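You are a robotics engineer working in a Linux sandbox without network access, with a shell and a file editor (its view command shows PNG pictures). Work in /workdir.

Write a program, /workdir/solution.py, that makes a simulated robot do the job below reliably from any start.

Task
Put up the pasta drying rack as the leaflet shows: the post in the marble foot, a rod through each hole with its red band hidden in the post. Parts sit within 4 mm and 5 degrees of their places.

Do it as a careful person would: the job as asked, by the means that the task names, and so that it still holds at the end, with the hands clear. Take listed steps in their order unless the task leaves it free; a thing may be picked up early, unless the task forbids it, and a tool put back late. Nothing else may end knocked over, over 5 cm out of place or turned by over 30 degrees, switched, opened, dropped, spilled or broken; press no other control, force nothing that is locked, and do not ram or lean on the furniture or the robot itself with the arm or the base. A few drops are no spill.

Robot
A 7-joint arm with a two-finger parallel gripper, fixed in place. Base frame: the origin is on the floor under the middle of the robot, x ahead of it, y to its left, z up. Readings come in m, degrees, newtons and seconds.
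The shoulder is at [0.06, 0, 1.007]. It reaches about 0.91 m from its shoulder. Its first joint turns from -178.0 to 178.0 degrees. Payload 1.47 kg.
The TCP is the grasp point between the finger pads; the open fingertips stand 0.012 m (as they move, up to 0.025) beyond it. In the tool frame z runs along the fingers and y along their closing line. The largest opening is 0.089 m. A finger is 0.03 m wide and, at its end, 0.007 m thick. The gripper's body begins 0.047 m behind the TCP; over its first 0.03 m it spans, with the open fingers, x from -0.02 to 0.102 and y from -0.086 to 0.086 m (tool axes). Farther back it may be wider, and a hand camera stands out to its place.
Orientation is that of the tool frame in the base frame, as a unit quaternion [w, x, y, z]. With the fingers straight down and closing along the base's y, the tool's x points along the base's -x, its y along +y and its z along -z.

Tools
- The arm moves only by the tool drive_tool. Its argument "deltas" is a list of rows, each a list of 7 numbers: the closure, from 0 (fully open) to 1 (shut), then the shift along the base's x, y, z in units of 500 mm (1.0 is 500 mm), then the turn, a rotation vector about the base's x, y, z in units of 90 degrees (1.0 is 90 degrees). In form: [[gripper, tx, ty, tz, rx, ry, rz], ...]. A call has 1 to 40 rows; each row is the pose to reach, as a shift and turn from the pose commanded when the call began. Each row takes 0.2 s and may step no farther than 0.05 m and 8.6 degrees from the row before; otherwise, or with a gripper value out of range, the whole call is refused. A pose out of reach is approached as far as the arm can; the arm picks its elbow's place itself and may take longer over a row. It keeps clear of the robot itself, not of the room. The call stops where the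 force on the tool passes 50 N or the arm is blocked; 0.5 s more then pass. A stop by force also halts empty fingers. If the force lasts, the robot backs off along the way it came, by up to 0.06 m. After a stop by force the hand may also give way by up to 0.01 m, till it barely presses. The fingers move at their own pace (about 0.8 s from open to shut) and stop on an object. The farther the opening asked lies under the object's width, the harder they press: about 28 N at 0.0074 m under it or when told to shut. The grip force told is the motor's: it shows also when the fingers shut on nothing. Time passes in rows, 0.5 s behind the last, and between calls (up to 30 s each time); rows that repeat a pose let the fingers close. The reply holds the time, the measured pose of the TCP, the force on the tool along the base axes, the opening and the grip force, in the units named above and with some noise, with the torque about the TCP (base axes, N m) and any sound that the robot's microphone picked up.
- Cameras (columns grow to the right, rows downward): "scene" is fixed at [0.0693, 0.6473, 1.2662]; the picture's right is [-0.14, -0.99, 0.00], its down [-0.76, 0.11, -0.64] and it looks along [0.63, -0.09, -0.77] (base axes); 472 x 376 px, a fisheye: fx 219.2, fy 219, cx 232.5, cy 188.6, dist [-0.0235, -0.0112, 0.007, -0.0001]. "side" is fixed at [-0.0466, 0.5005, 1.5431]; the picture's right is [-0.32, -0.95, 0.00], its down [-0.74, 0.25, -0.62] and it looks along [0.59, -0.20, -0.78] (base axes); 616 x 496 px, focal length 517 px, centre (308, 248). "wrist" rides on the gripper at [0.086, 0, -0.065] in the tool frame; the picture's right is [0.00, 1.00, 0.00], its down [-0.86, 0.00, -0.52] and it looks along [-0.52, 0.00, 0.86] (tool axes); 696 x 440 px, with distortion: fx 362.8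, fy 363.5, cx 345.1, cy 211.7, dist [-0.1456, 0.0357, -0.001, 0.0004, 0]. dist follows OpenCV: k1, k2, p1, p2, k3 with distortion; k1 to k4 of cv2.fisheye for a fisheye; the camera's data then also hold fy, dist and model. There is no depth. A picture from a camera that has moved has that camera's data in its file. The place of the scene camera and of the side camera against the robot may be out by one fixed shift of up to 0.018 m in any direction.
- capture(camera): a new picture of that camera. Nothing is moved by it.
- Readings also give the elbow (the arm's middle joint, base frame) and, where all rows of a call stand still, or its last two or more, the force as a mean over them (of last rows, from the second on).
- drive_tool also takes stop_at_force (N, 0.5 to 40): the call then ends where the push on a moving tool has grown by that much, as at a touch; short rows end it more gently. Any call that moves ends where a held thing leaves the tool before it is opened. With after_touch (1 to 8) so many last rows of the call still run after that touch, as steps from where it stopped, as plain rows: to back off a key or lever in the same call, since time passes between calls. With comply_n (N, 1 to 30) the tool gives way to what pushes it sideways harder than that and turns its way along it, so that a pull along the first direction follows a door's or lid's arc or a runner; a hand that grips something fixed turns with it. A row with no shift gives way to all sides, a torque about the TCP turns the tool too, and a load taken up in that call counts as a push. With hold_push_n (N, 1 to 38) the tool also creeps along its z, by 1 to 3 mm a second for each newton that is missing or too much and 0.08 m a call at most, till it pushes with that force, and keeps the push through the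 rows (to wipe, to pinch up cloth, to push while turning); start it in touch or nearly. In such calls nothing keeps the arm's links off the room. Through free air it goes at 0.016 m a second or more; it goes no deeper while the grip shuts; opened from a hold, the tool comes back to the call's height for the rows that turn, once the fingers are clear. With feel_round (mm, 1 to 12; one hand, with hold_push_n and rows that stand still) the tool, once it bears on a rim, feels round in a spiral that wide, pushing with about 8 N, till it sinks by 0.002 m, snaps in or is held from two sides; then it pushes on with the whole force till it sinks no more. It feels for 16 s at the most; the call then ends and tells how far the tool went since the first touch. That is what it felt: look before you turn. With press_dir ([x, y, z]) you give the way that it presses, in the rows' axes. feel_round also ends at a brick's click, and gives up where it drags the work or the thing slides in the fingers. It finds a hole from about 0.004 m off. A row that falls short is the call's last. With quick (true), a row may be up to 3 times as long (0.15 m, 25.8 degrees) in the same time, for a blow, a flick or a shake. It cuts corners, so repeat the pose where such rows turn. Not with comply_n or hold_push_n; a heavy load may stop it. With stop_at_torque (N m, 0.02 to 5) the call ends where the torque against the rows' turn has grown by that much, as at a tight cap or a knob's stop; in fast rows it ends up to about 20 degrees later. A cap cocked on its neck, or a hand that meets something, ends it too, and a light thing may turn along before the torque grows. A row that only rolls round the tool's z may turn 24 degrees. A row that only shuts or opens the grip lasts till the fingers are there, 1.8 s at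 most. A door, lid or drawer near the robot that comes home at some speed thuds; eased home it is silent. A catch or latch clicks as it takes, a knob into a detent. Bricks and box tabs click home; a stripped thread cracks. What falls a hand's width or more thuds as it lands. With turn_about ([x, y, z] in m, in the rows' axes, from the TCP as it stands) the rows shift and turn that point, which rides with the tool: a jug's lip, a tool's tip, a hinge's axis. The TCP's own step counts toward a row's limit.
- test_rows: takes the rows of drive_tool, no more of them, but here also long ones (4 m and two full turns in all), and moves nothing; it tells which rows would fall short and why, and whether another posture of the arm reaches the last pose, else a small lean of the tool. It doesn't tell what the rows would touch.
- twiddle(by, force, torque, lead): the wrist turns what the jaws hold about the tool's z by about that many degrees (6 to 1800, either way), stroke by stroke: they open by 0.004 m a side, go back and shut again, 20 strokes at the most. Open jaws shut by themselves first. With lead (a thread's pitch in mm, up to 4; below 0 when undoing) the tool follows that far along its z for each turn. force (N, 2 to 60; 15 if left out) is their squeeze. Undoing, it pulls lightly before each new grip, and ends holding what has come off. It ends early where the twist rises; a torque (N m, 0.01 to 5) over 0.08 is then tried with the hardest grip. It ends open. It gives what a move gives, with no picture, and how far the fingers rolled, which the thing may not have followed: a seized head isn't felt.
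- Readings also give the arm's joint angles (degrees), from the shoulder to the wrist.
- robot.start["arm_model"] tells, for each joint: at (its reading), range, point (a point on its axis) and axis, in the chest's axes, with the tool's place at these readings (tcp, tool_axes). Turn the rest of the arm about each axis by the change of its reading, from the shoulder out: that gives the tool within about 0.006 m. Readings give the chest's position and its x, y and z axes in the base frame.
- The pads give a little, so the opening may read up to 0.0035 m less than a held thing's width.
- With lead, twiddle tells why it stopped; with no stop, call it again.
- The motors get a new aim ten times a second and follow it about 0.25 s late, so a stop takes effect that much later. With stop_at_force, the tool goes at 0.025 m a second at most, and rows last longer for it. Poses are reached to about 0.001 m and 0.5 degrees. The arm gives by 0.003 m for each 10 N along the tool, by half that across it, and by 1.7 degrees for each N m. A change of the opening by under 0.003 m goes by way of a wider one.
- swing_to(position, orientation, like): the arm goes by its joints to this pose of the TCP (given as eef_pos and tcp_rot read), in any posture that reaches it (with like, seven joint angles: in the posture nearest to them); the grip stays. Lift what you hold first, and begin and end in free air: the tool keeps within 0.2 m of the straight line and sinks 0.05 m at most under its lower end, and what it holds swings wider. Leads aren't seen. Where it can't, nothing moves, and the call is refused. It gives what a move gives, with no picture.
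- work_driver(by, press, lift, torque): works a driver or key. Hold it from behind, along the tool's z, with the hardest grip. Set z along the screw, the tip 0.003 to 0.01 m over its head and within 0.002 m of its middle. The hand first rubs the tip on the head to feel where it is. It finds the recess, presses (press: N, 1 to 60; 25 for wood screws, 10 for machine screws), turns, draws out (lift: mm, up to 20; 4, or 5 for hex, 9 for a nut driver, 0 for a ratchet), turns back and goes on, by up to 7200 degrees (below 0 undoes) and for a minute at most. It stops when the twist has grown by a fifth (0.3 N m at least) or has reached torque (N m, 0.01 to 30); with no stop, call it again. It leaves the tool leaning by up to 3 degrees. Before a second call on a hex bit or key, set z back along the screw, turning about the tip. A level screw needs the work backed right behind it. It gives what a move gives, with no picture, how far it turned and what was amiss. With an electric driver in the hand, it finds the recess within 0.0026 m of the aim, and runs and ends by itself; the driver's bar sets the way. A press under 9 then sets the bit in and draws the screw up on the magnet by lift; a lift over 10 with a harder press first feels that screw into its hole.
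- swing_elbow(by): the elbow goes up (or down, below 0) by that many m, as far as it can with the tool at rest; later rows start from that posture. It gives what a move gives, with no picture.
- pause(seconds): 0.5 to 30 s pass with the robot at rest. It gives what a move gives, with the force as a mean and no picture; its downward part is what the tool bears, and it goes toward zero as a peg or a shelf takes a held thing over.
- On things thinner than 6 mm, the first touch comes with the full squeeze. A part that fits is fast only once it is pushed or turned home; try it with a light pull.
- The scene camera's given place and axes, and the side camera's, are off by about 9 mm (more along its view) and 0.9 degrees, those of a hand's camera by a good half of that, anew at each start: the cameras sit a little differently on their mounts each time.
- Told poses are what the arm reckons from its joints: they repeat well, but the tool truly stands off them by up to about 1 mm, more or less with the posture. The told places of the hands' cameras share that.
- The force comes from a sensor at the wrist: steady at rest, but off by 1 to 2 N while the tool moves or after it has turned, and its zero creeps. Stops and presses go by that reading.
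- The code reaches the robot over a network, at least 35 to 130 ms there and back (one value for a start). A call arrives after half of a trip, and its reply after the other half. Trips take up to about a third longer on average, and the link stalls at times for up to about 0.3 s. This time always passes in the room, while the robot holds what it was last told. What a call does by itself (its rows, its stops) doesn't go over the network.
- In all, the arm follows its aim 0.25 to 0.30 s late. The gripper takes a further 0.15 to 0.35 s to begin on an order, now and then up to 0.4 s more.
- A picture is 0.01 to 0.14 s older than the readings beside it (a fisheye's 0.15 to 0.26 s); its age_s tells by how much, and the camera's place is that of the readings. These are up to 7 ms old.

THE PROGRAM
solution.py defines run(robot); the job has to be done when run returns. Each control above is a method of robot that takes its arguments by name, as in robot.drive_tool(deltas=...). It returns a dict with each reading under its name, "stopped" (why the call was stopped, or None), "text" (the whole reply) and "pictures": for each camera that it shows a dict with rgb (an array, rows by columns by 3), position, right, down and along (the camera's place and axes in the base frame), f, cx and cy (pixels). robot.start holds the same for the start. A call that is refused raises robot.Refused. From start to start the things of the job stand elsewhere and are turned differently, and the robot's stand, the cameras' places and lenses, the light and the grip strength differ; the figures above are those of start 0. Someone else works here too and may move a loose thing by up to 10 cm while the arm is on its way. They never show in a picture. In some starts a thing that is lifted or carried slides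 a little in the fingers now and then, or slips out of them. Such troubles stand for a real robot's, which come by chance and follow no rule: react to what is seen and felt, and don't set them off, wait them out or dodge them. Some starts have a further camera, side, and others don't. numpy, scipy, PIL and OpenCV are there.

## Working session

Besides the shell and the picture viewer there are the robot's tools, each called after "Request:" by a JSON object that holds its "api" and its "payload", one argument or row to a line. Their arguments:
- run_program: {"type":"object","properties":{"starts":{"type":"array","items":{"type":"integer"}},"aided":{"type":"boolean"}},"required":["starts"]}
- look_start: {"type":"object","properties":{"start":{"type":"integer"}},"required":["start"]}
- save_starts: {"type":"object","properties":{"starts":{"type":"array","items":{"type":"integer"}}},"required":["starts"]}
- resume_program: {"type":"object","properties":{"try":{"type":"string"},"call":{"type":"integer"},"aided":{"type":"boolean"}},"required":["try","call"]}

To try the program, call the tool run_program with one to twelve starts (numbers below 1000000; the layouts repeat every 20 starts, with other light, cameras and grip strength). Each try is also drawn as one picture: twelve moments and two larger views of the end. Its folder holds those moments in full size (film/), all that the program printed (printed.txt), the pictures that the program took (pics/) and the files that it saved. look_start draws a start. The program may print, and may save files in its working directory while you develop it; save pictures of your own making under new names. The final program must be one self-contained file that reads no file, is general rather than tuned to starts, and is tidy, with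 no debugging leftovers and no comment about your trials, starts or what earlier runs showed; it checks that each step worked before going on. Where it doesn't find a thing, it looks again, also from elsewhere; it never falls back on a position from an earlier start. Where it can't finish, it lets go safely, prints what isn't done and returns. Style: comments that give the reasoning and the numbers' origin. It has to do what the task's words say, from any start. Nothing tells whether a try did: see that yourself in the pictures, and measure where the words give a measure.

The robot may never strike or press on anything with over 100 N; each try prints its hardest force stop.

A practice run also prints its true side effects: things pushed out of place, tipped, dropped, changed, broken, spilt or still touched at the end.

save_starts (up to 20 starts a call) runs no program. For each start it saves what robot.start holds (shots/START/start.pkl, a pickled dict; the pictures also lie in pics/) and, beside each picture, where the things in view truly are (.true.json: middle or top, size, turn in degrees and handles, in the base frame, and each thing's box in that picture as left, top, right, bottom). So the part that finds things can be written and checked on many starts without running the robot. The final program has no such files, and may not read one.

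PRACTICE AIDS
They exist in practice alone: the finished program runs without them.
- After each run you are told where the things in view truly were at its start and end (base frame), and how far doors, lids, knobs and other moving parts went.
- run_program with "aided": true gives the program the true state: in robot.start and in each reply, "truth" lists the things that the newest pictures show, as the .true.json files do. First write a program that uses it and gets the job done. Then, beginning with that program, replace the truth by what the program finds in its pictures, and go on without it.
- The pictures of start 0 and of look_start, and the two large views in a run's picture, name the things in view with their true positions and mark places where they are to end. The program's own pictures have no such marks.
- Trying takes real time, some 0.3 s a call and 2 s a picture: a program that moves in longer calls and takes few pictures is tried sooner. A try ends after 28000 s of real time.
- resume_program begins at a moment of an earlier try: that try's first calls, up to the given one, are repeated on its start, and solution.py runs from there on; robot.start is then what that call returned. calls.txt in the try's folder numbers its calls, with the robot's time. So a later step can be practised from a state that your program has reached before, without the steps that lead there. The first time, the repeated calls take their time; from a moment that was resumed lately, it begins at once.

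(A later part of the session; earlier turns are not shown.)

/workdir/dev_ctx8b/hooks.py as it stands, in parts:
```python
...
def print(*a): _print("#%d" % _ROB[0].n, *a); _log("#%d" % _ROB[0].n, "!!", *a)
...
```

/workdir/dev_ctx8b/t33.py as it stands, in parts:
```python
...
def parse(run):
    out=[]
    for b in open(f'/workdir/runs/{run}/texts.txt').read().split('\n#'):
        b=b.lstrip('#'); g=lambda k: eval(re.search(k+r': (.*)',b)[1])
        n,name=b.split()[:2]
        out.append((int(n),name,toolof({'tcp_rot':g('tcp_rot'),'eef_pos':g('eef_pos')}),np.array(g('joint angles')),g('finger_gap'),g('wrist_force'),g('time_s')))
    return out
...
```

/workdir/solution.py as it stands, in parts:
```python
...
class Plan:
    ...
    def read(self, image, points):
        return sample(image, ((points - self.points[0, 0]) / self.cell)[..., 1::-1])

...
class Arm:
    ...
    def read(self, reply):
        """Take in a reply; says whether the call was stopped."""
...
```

View /workdir/pics/last1.png

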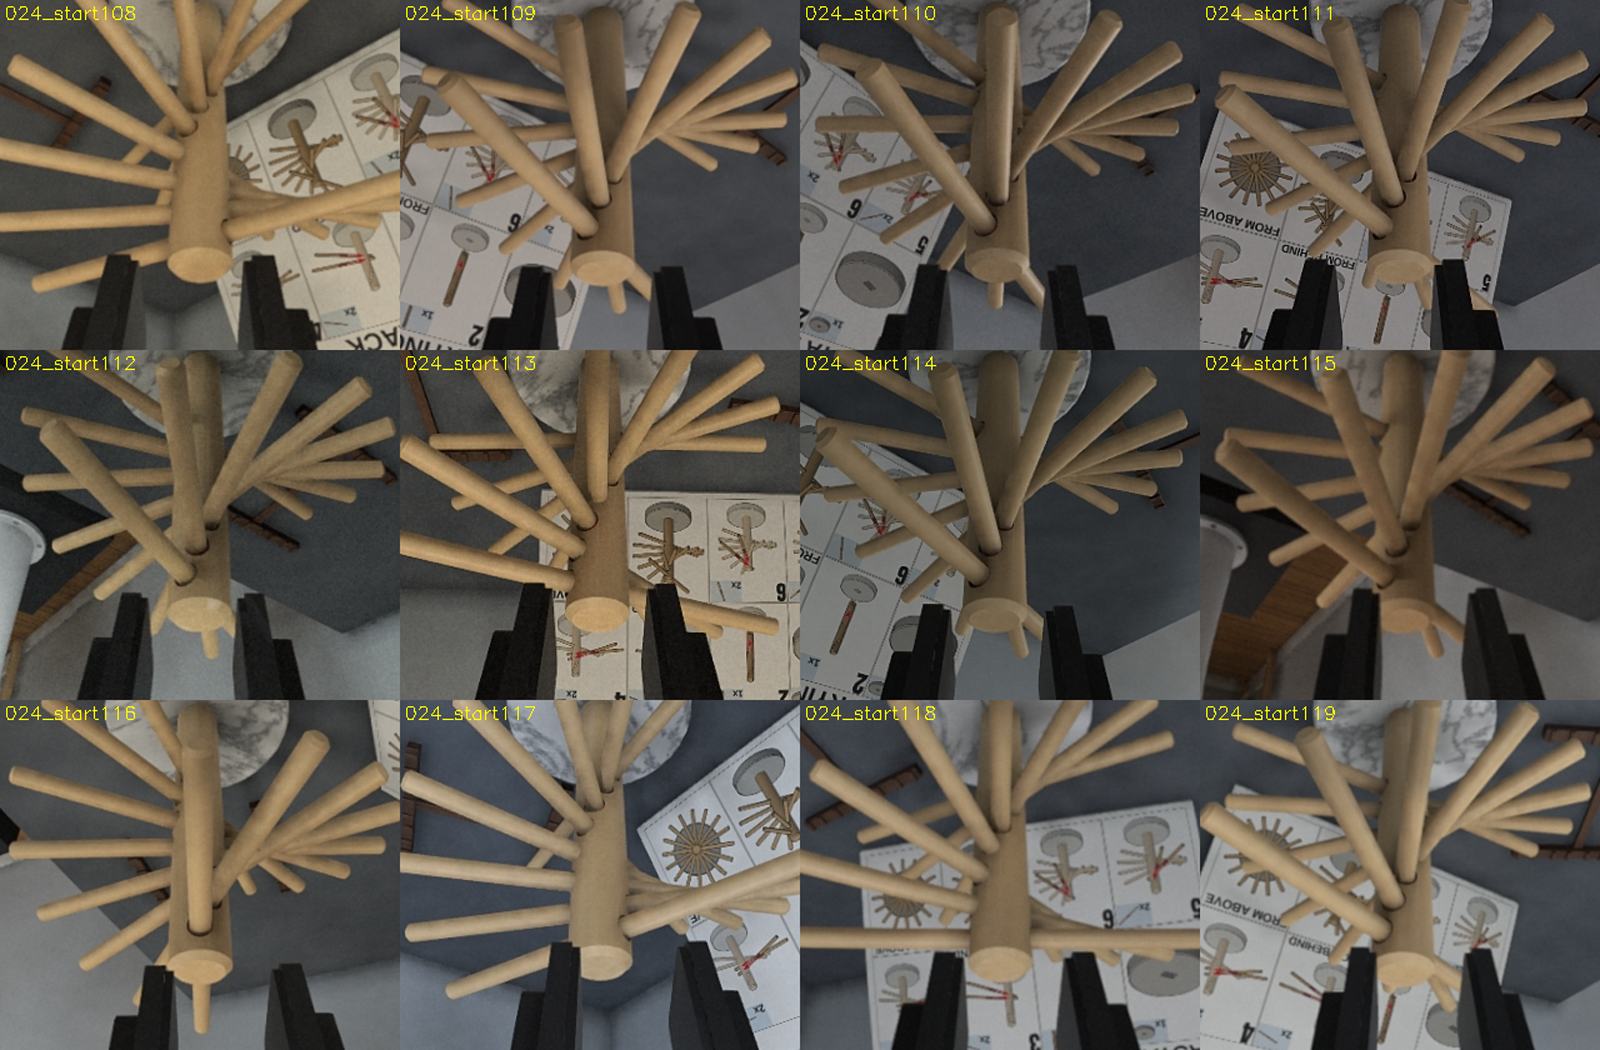

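View /workdir/pics/last2.png

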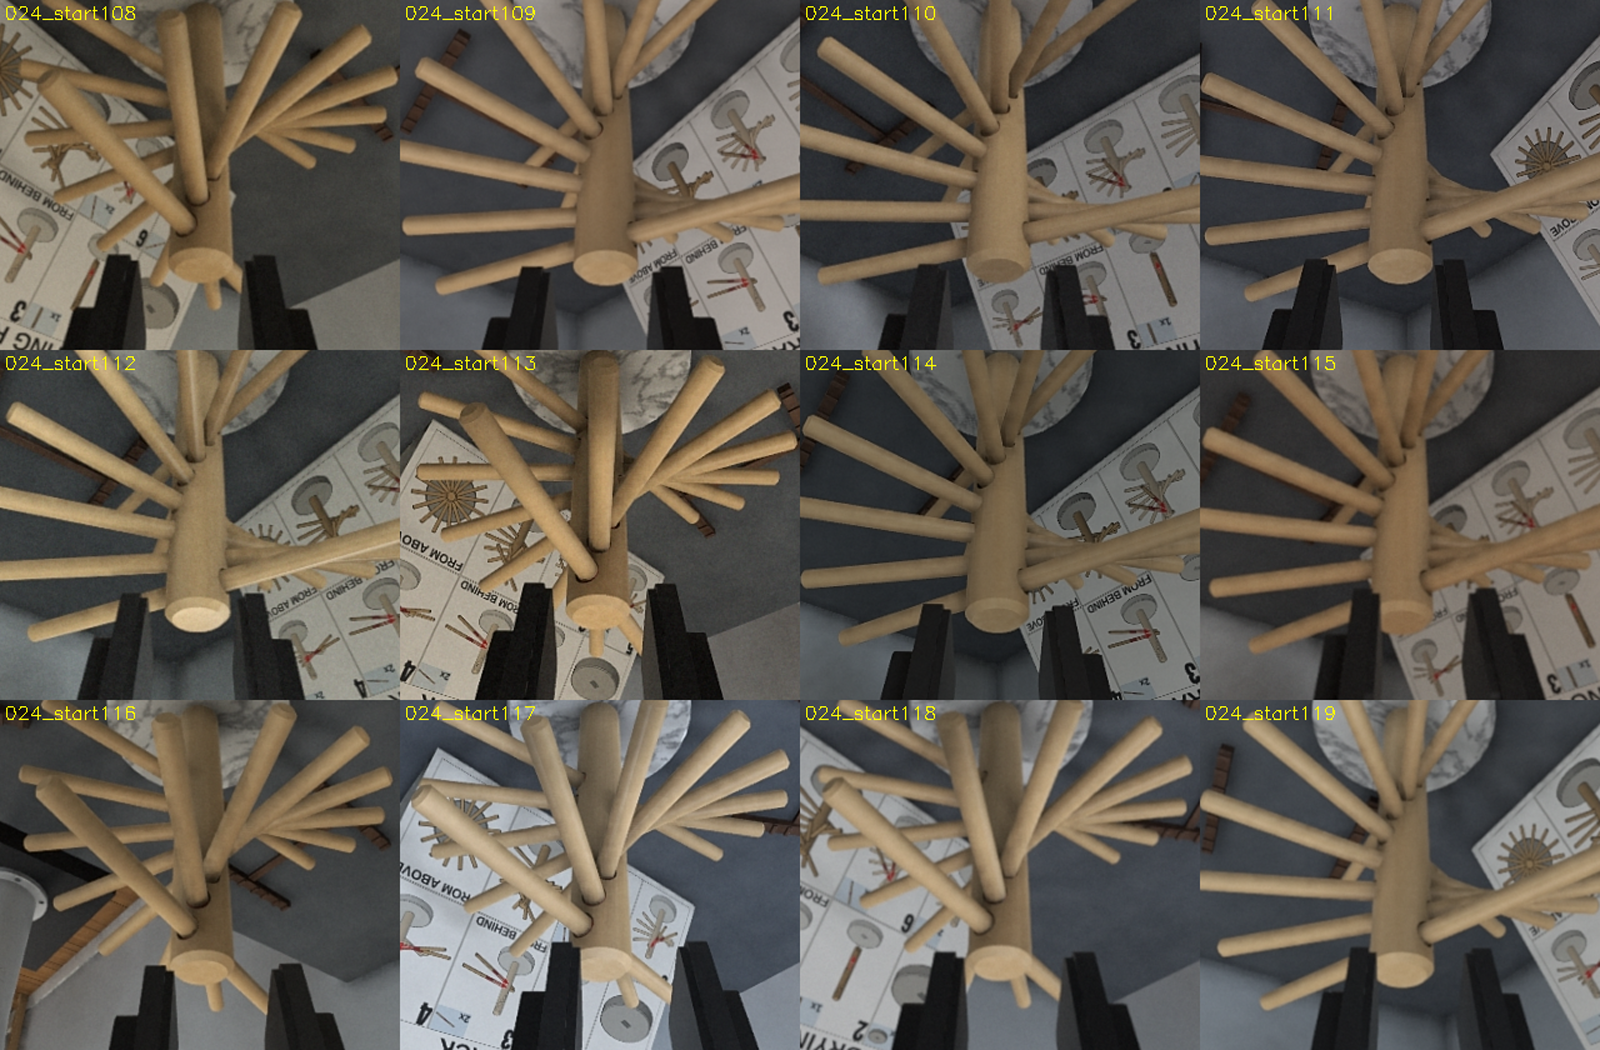

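View /workdir/pics/all111.png

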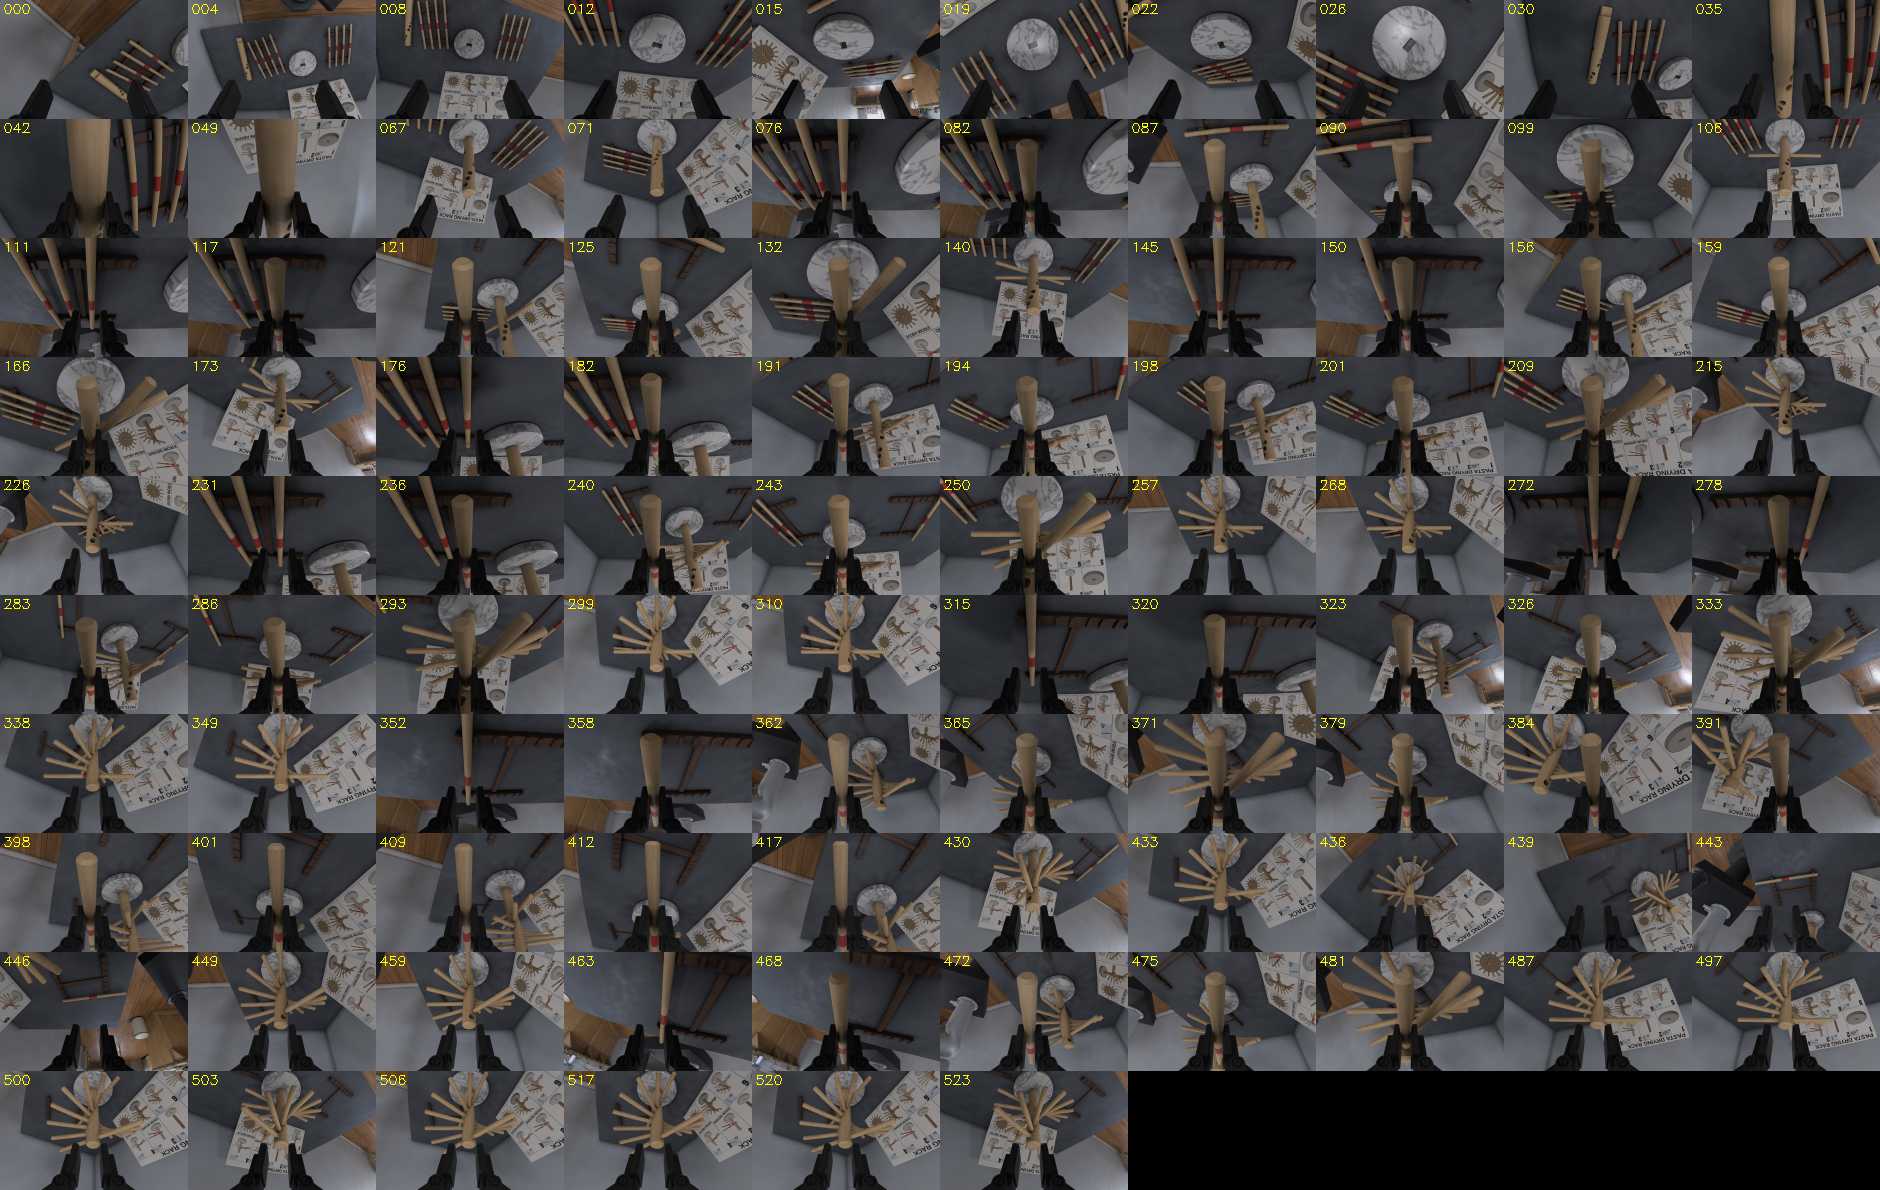

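View /workdir/pics/all117.png

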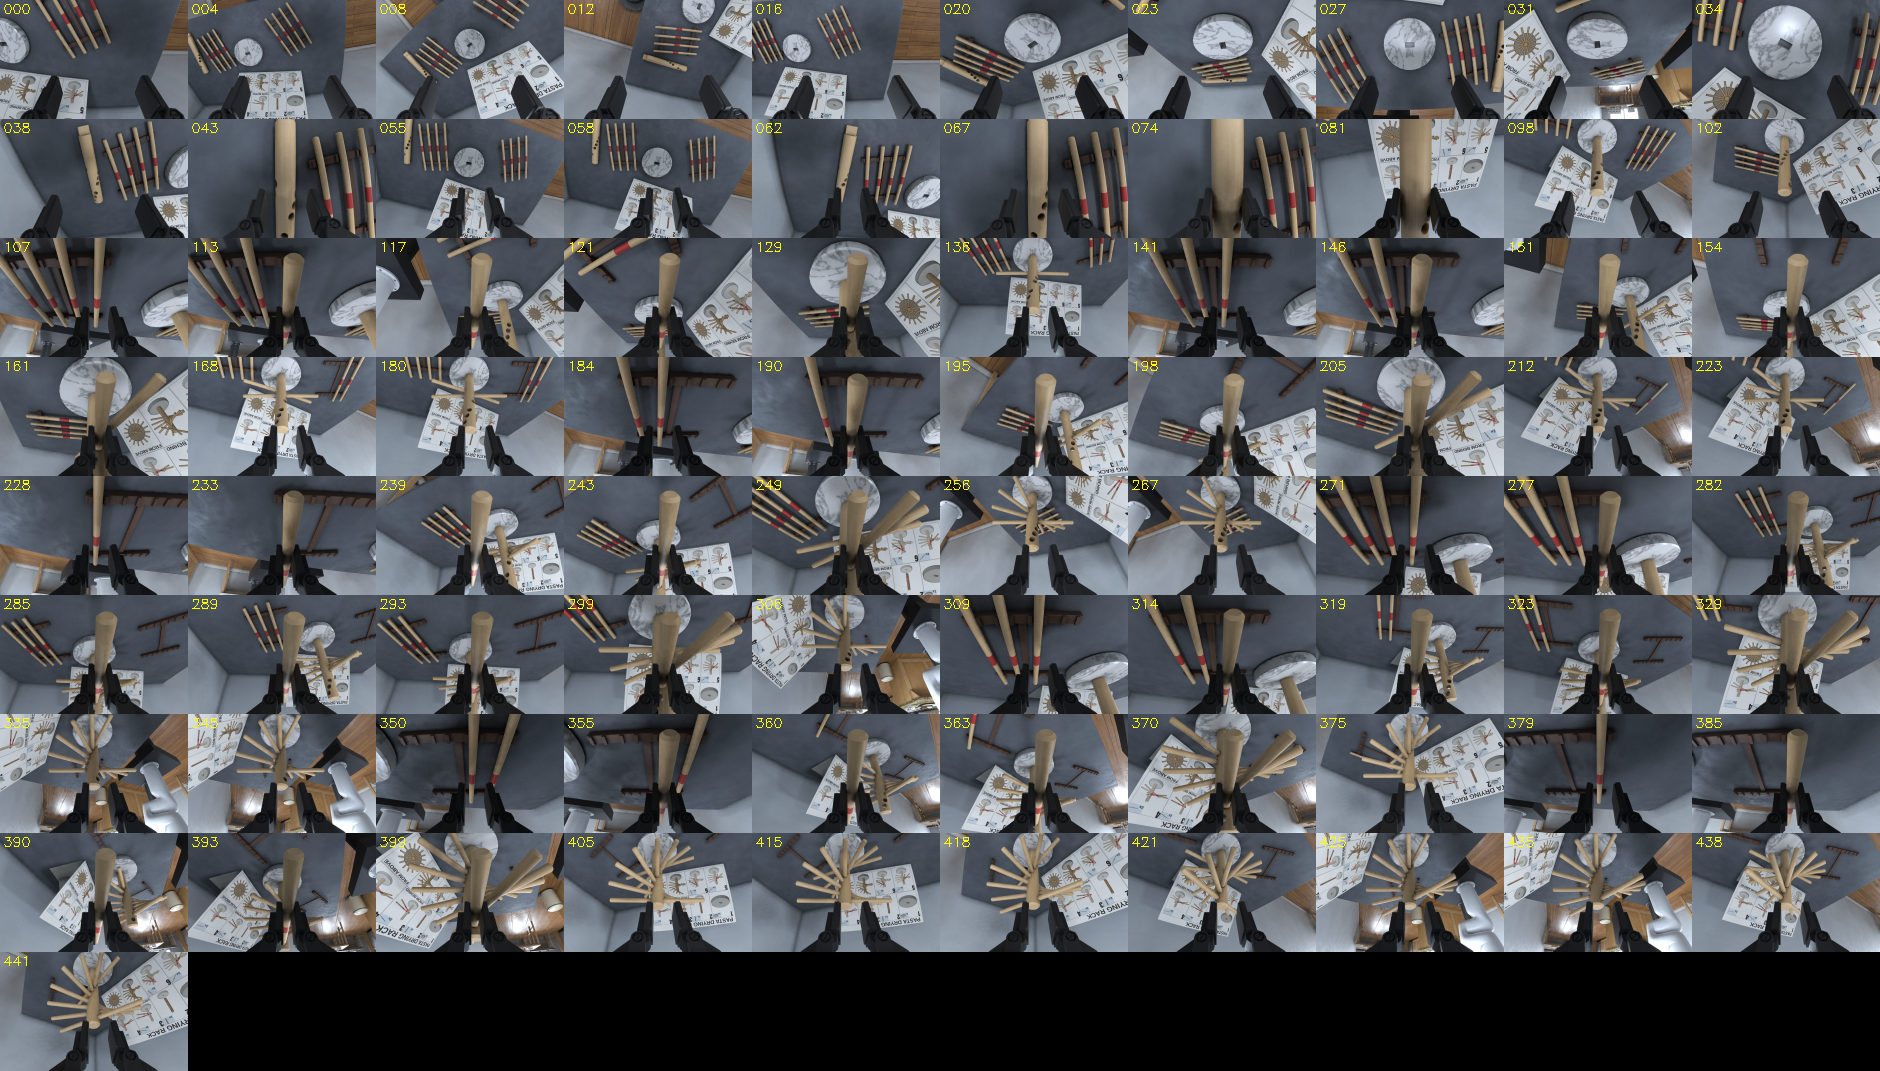

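```bash
cd /workdir; cmp solution.py runs/024_start119/solution.py && echo "solution.py is the file that ran"; cat runs/024_*/printed.txt | sort | uniq -c
```

```text
solution.py is the file that ran
      1 Setback: a move fell short.
      1 Setback: the part has left the fingers.
      1 Setback: the part sits askew in the fingers.
     12 The rack is up.
```

```bash
cd /workdir && cmp solution.py dev_ctx8b/solution_024.py && echo same && python3 -c "import ast;ast.parse(open('solution.py').read());print('ok')" && wc -l solution.py
```

```text
same
ok
1864 solution.py
```

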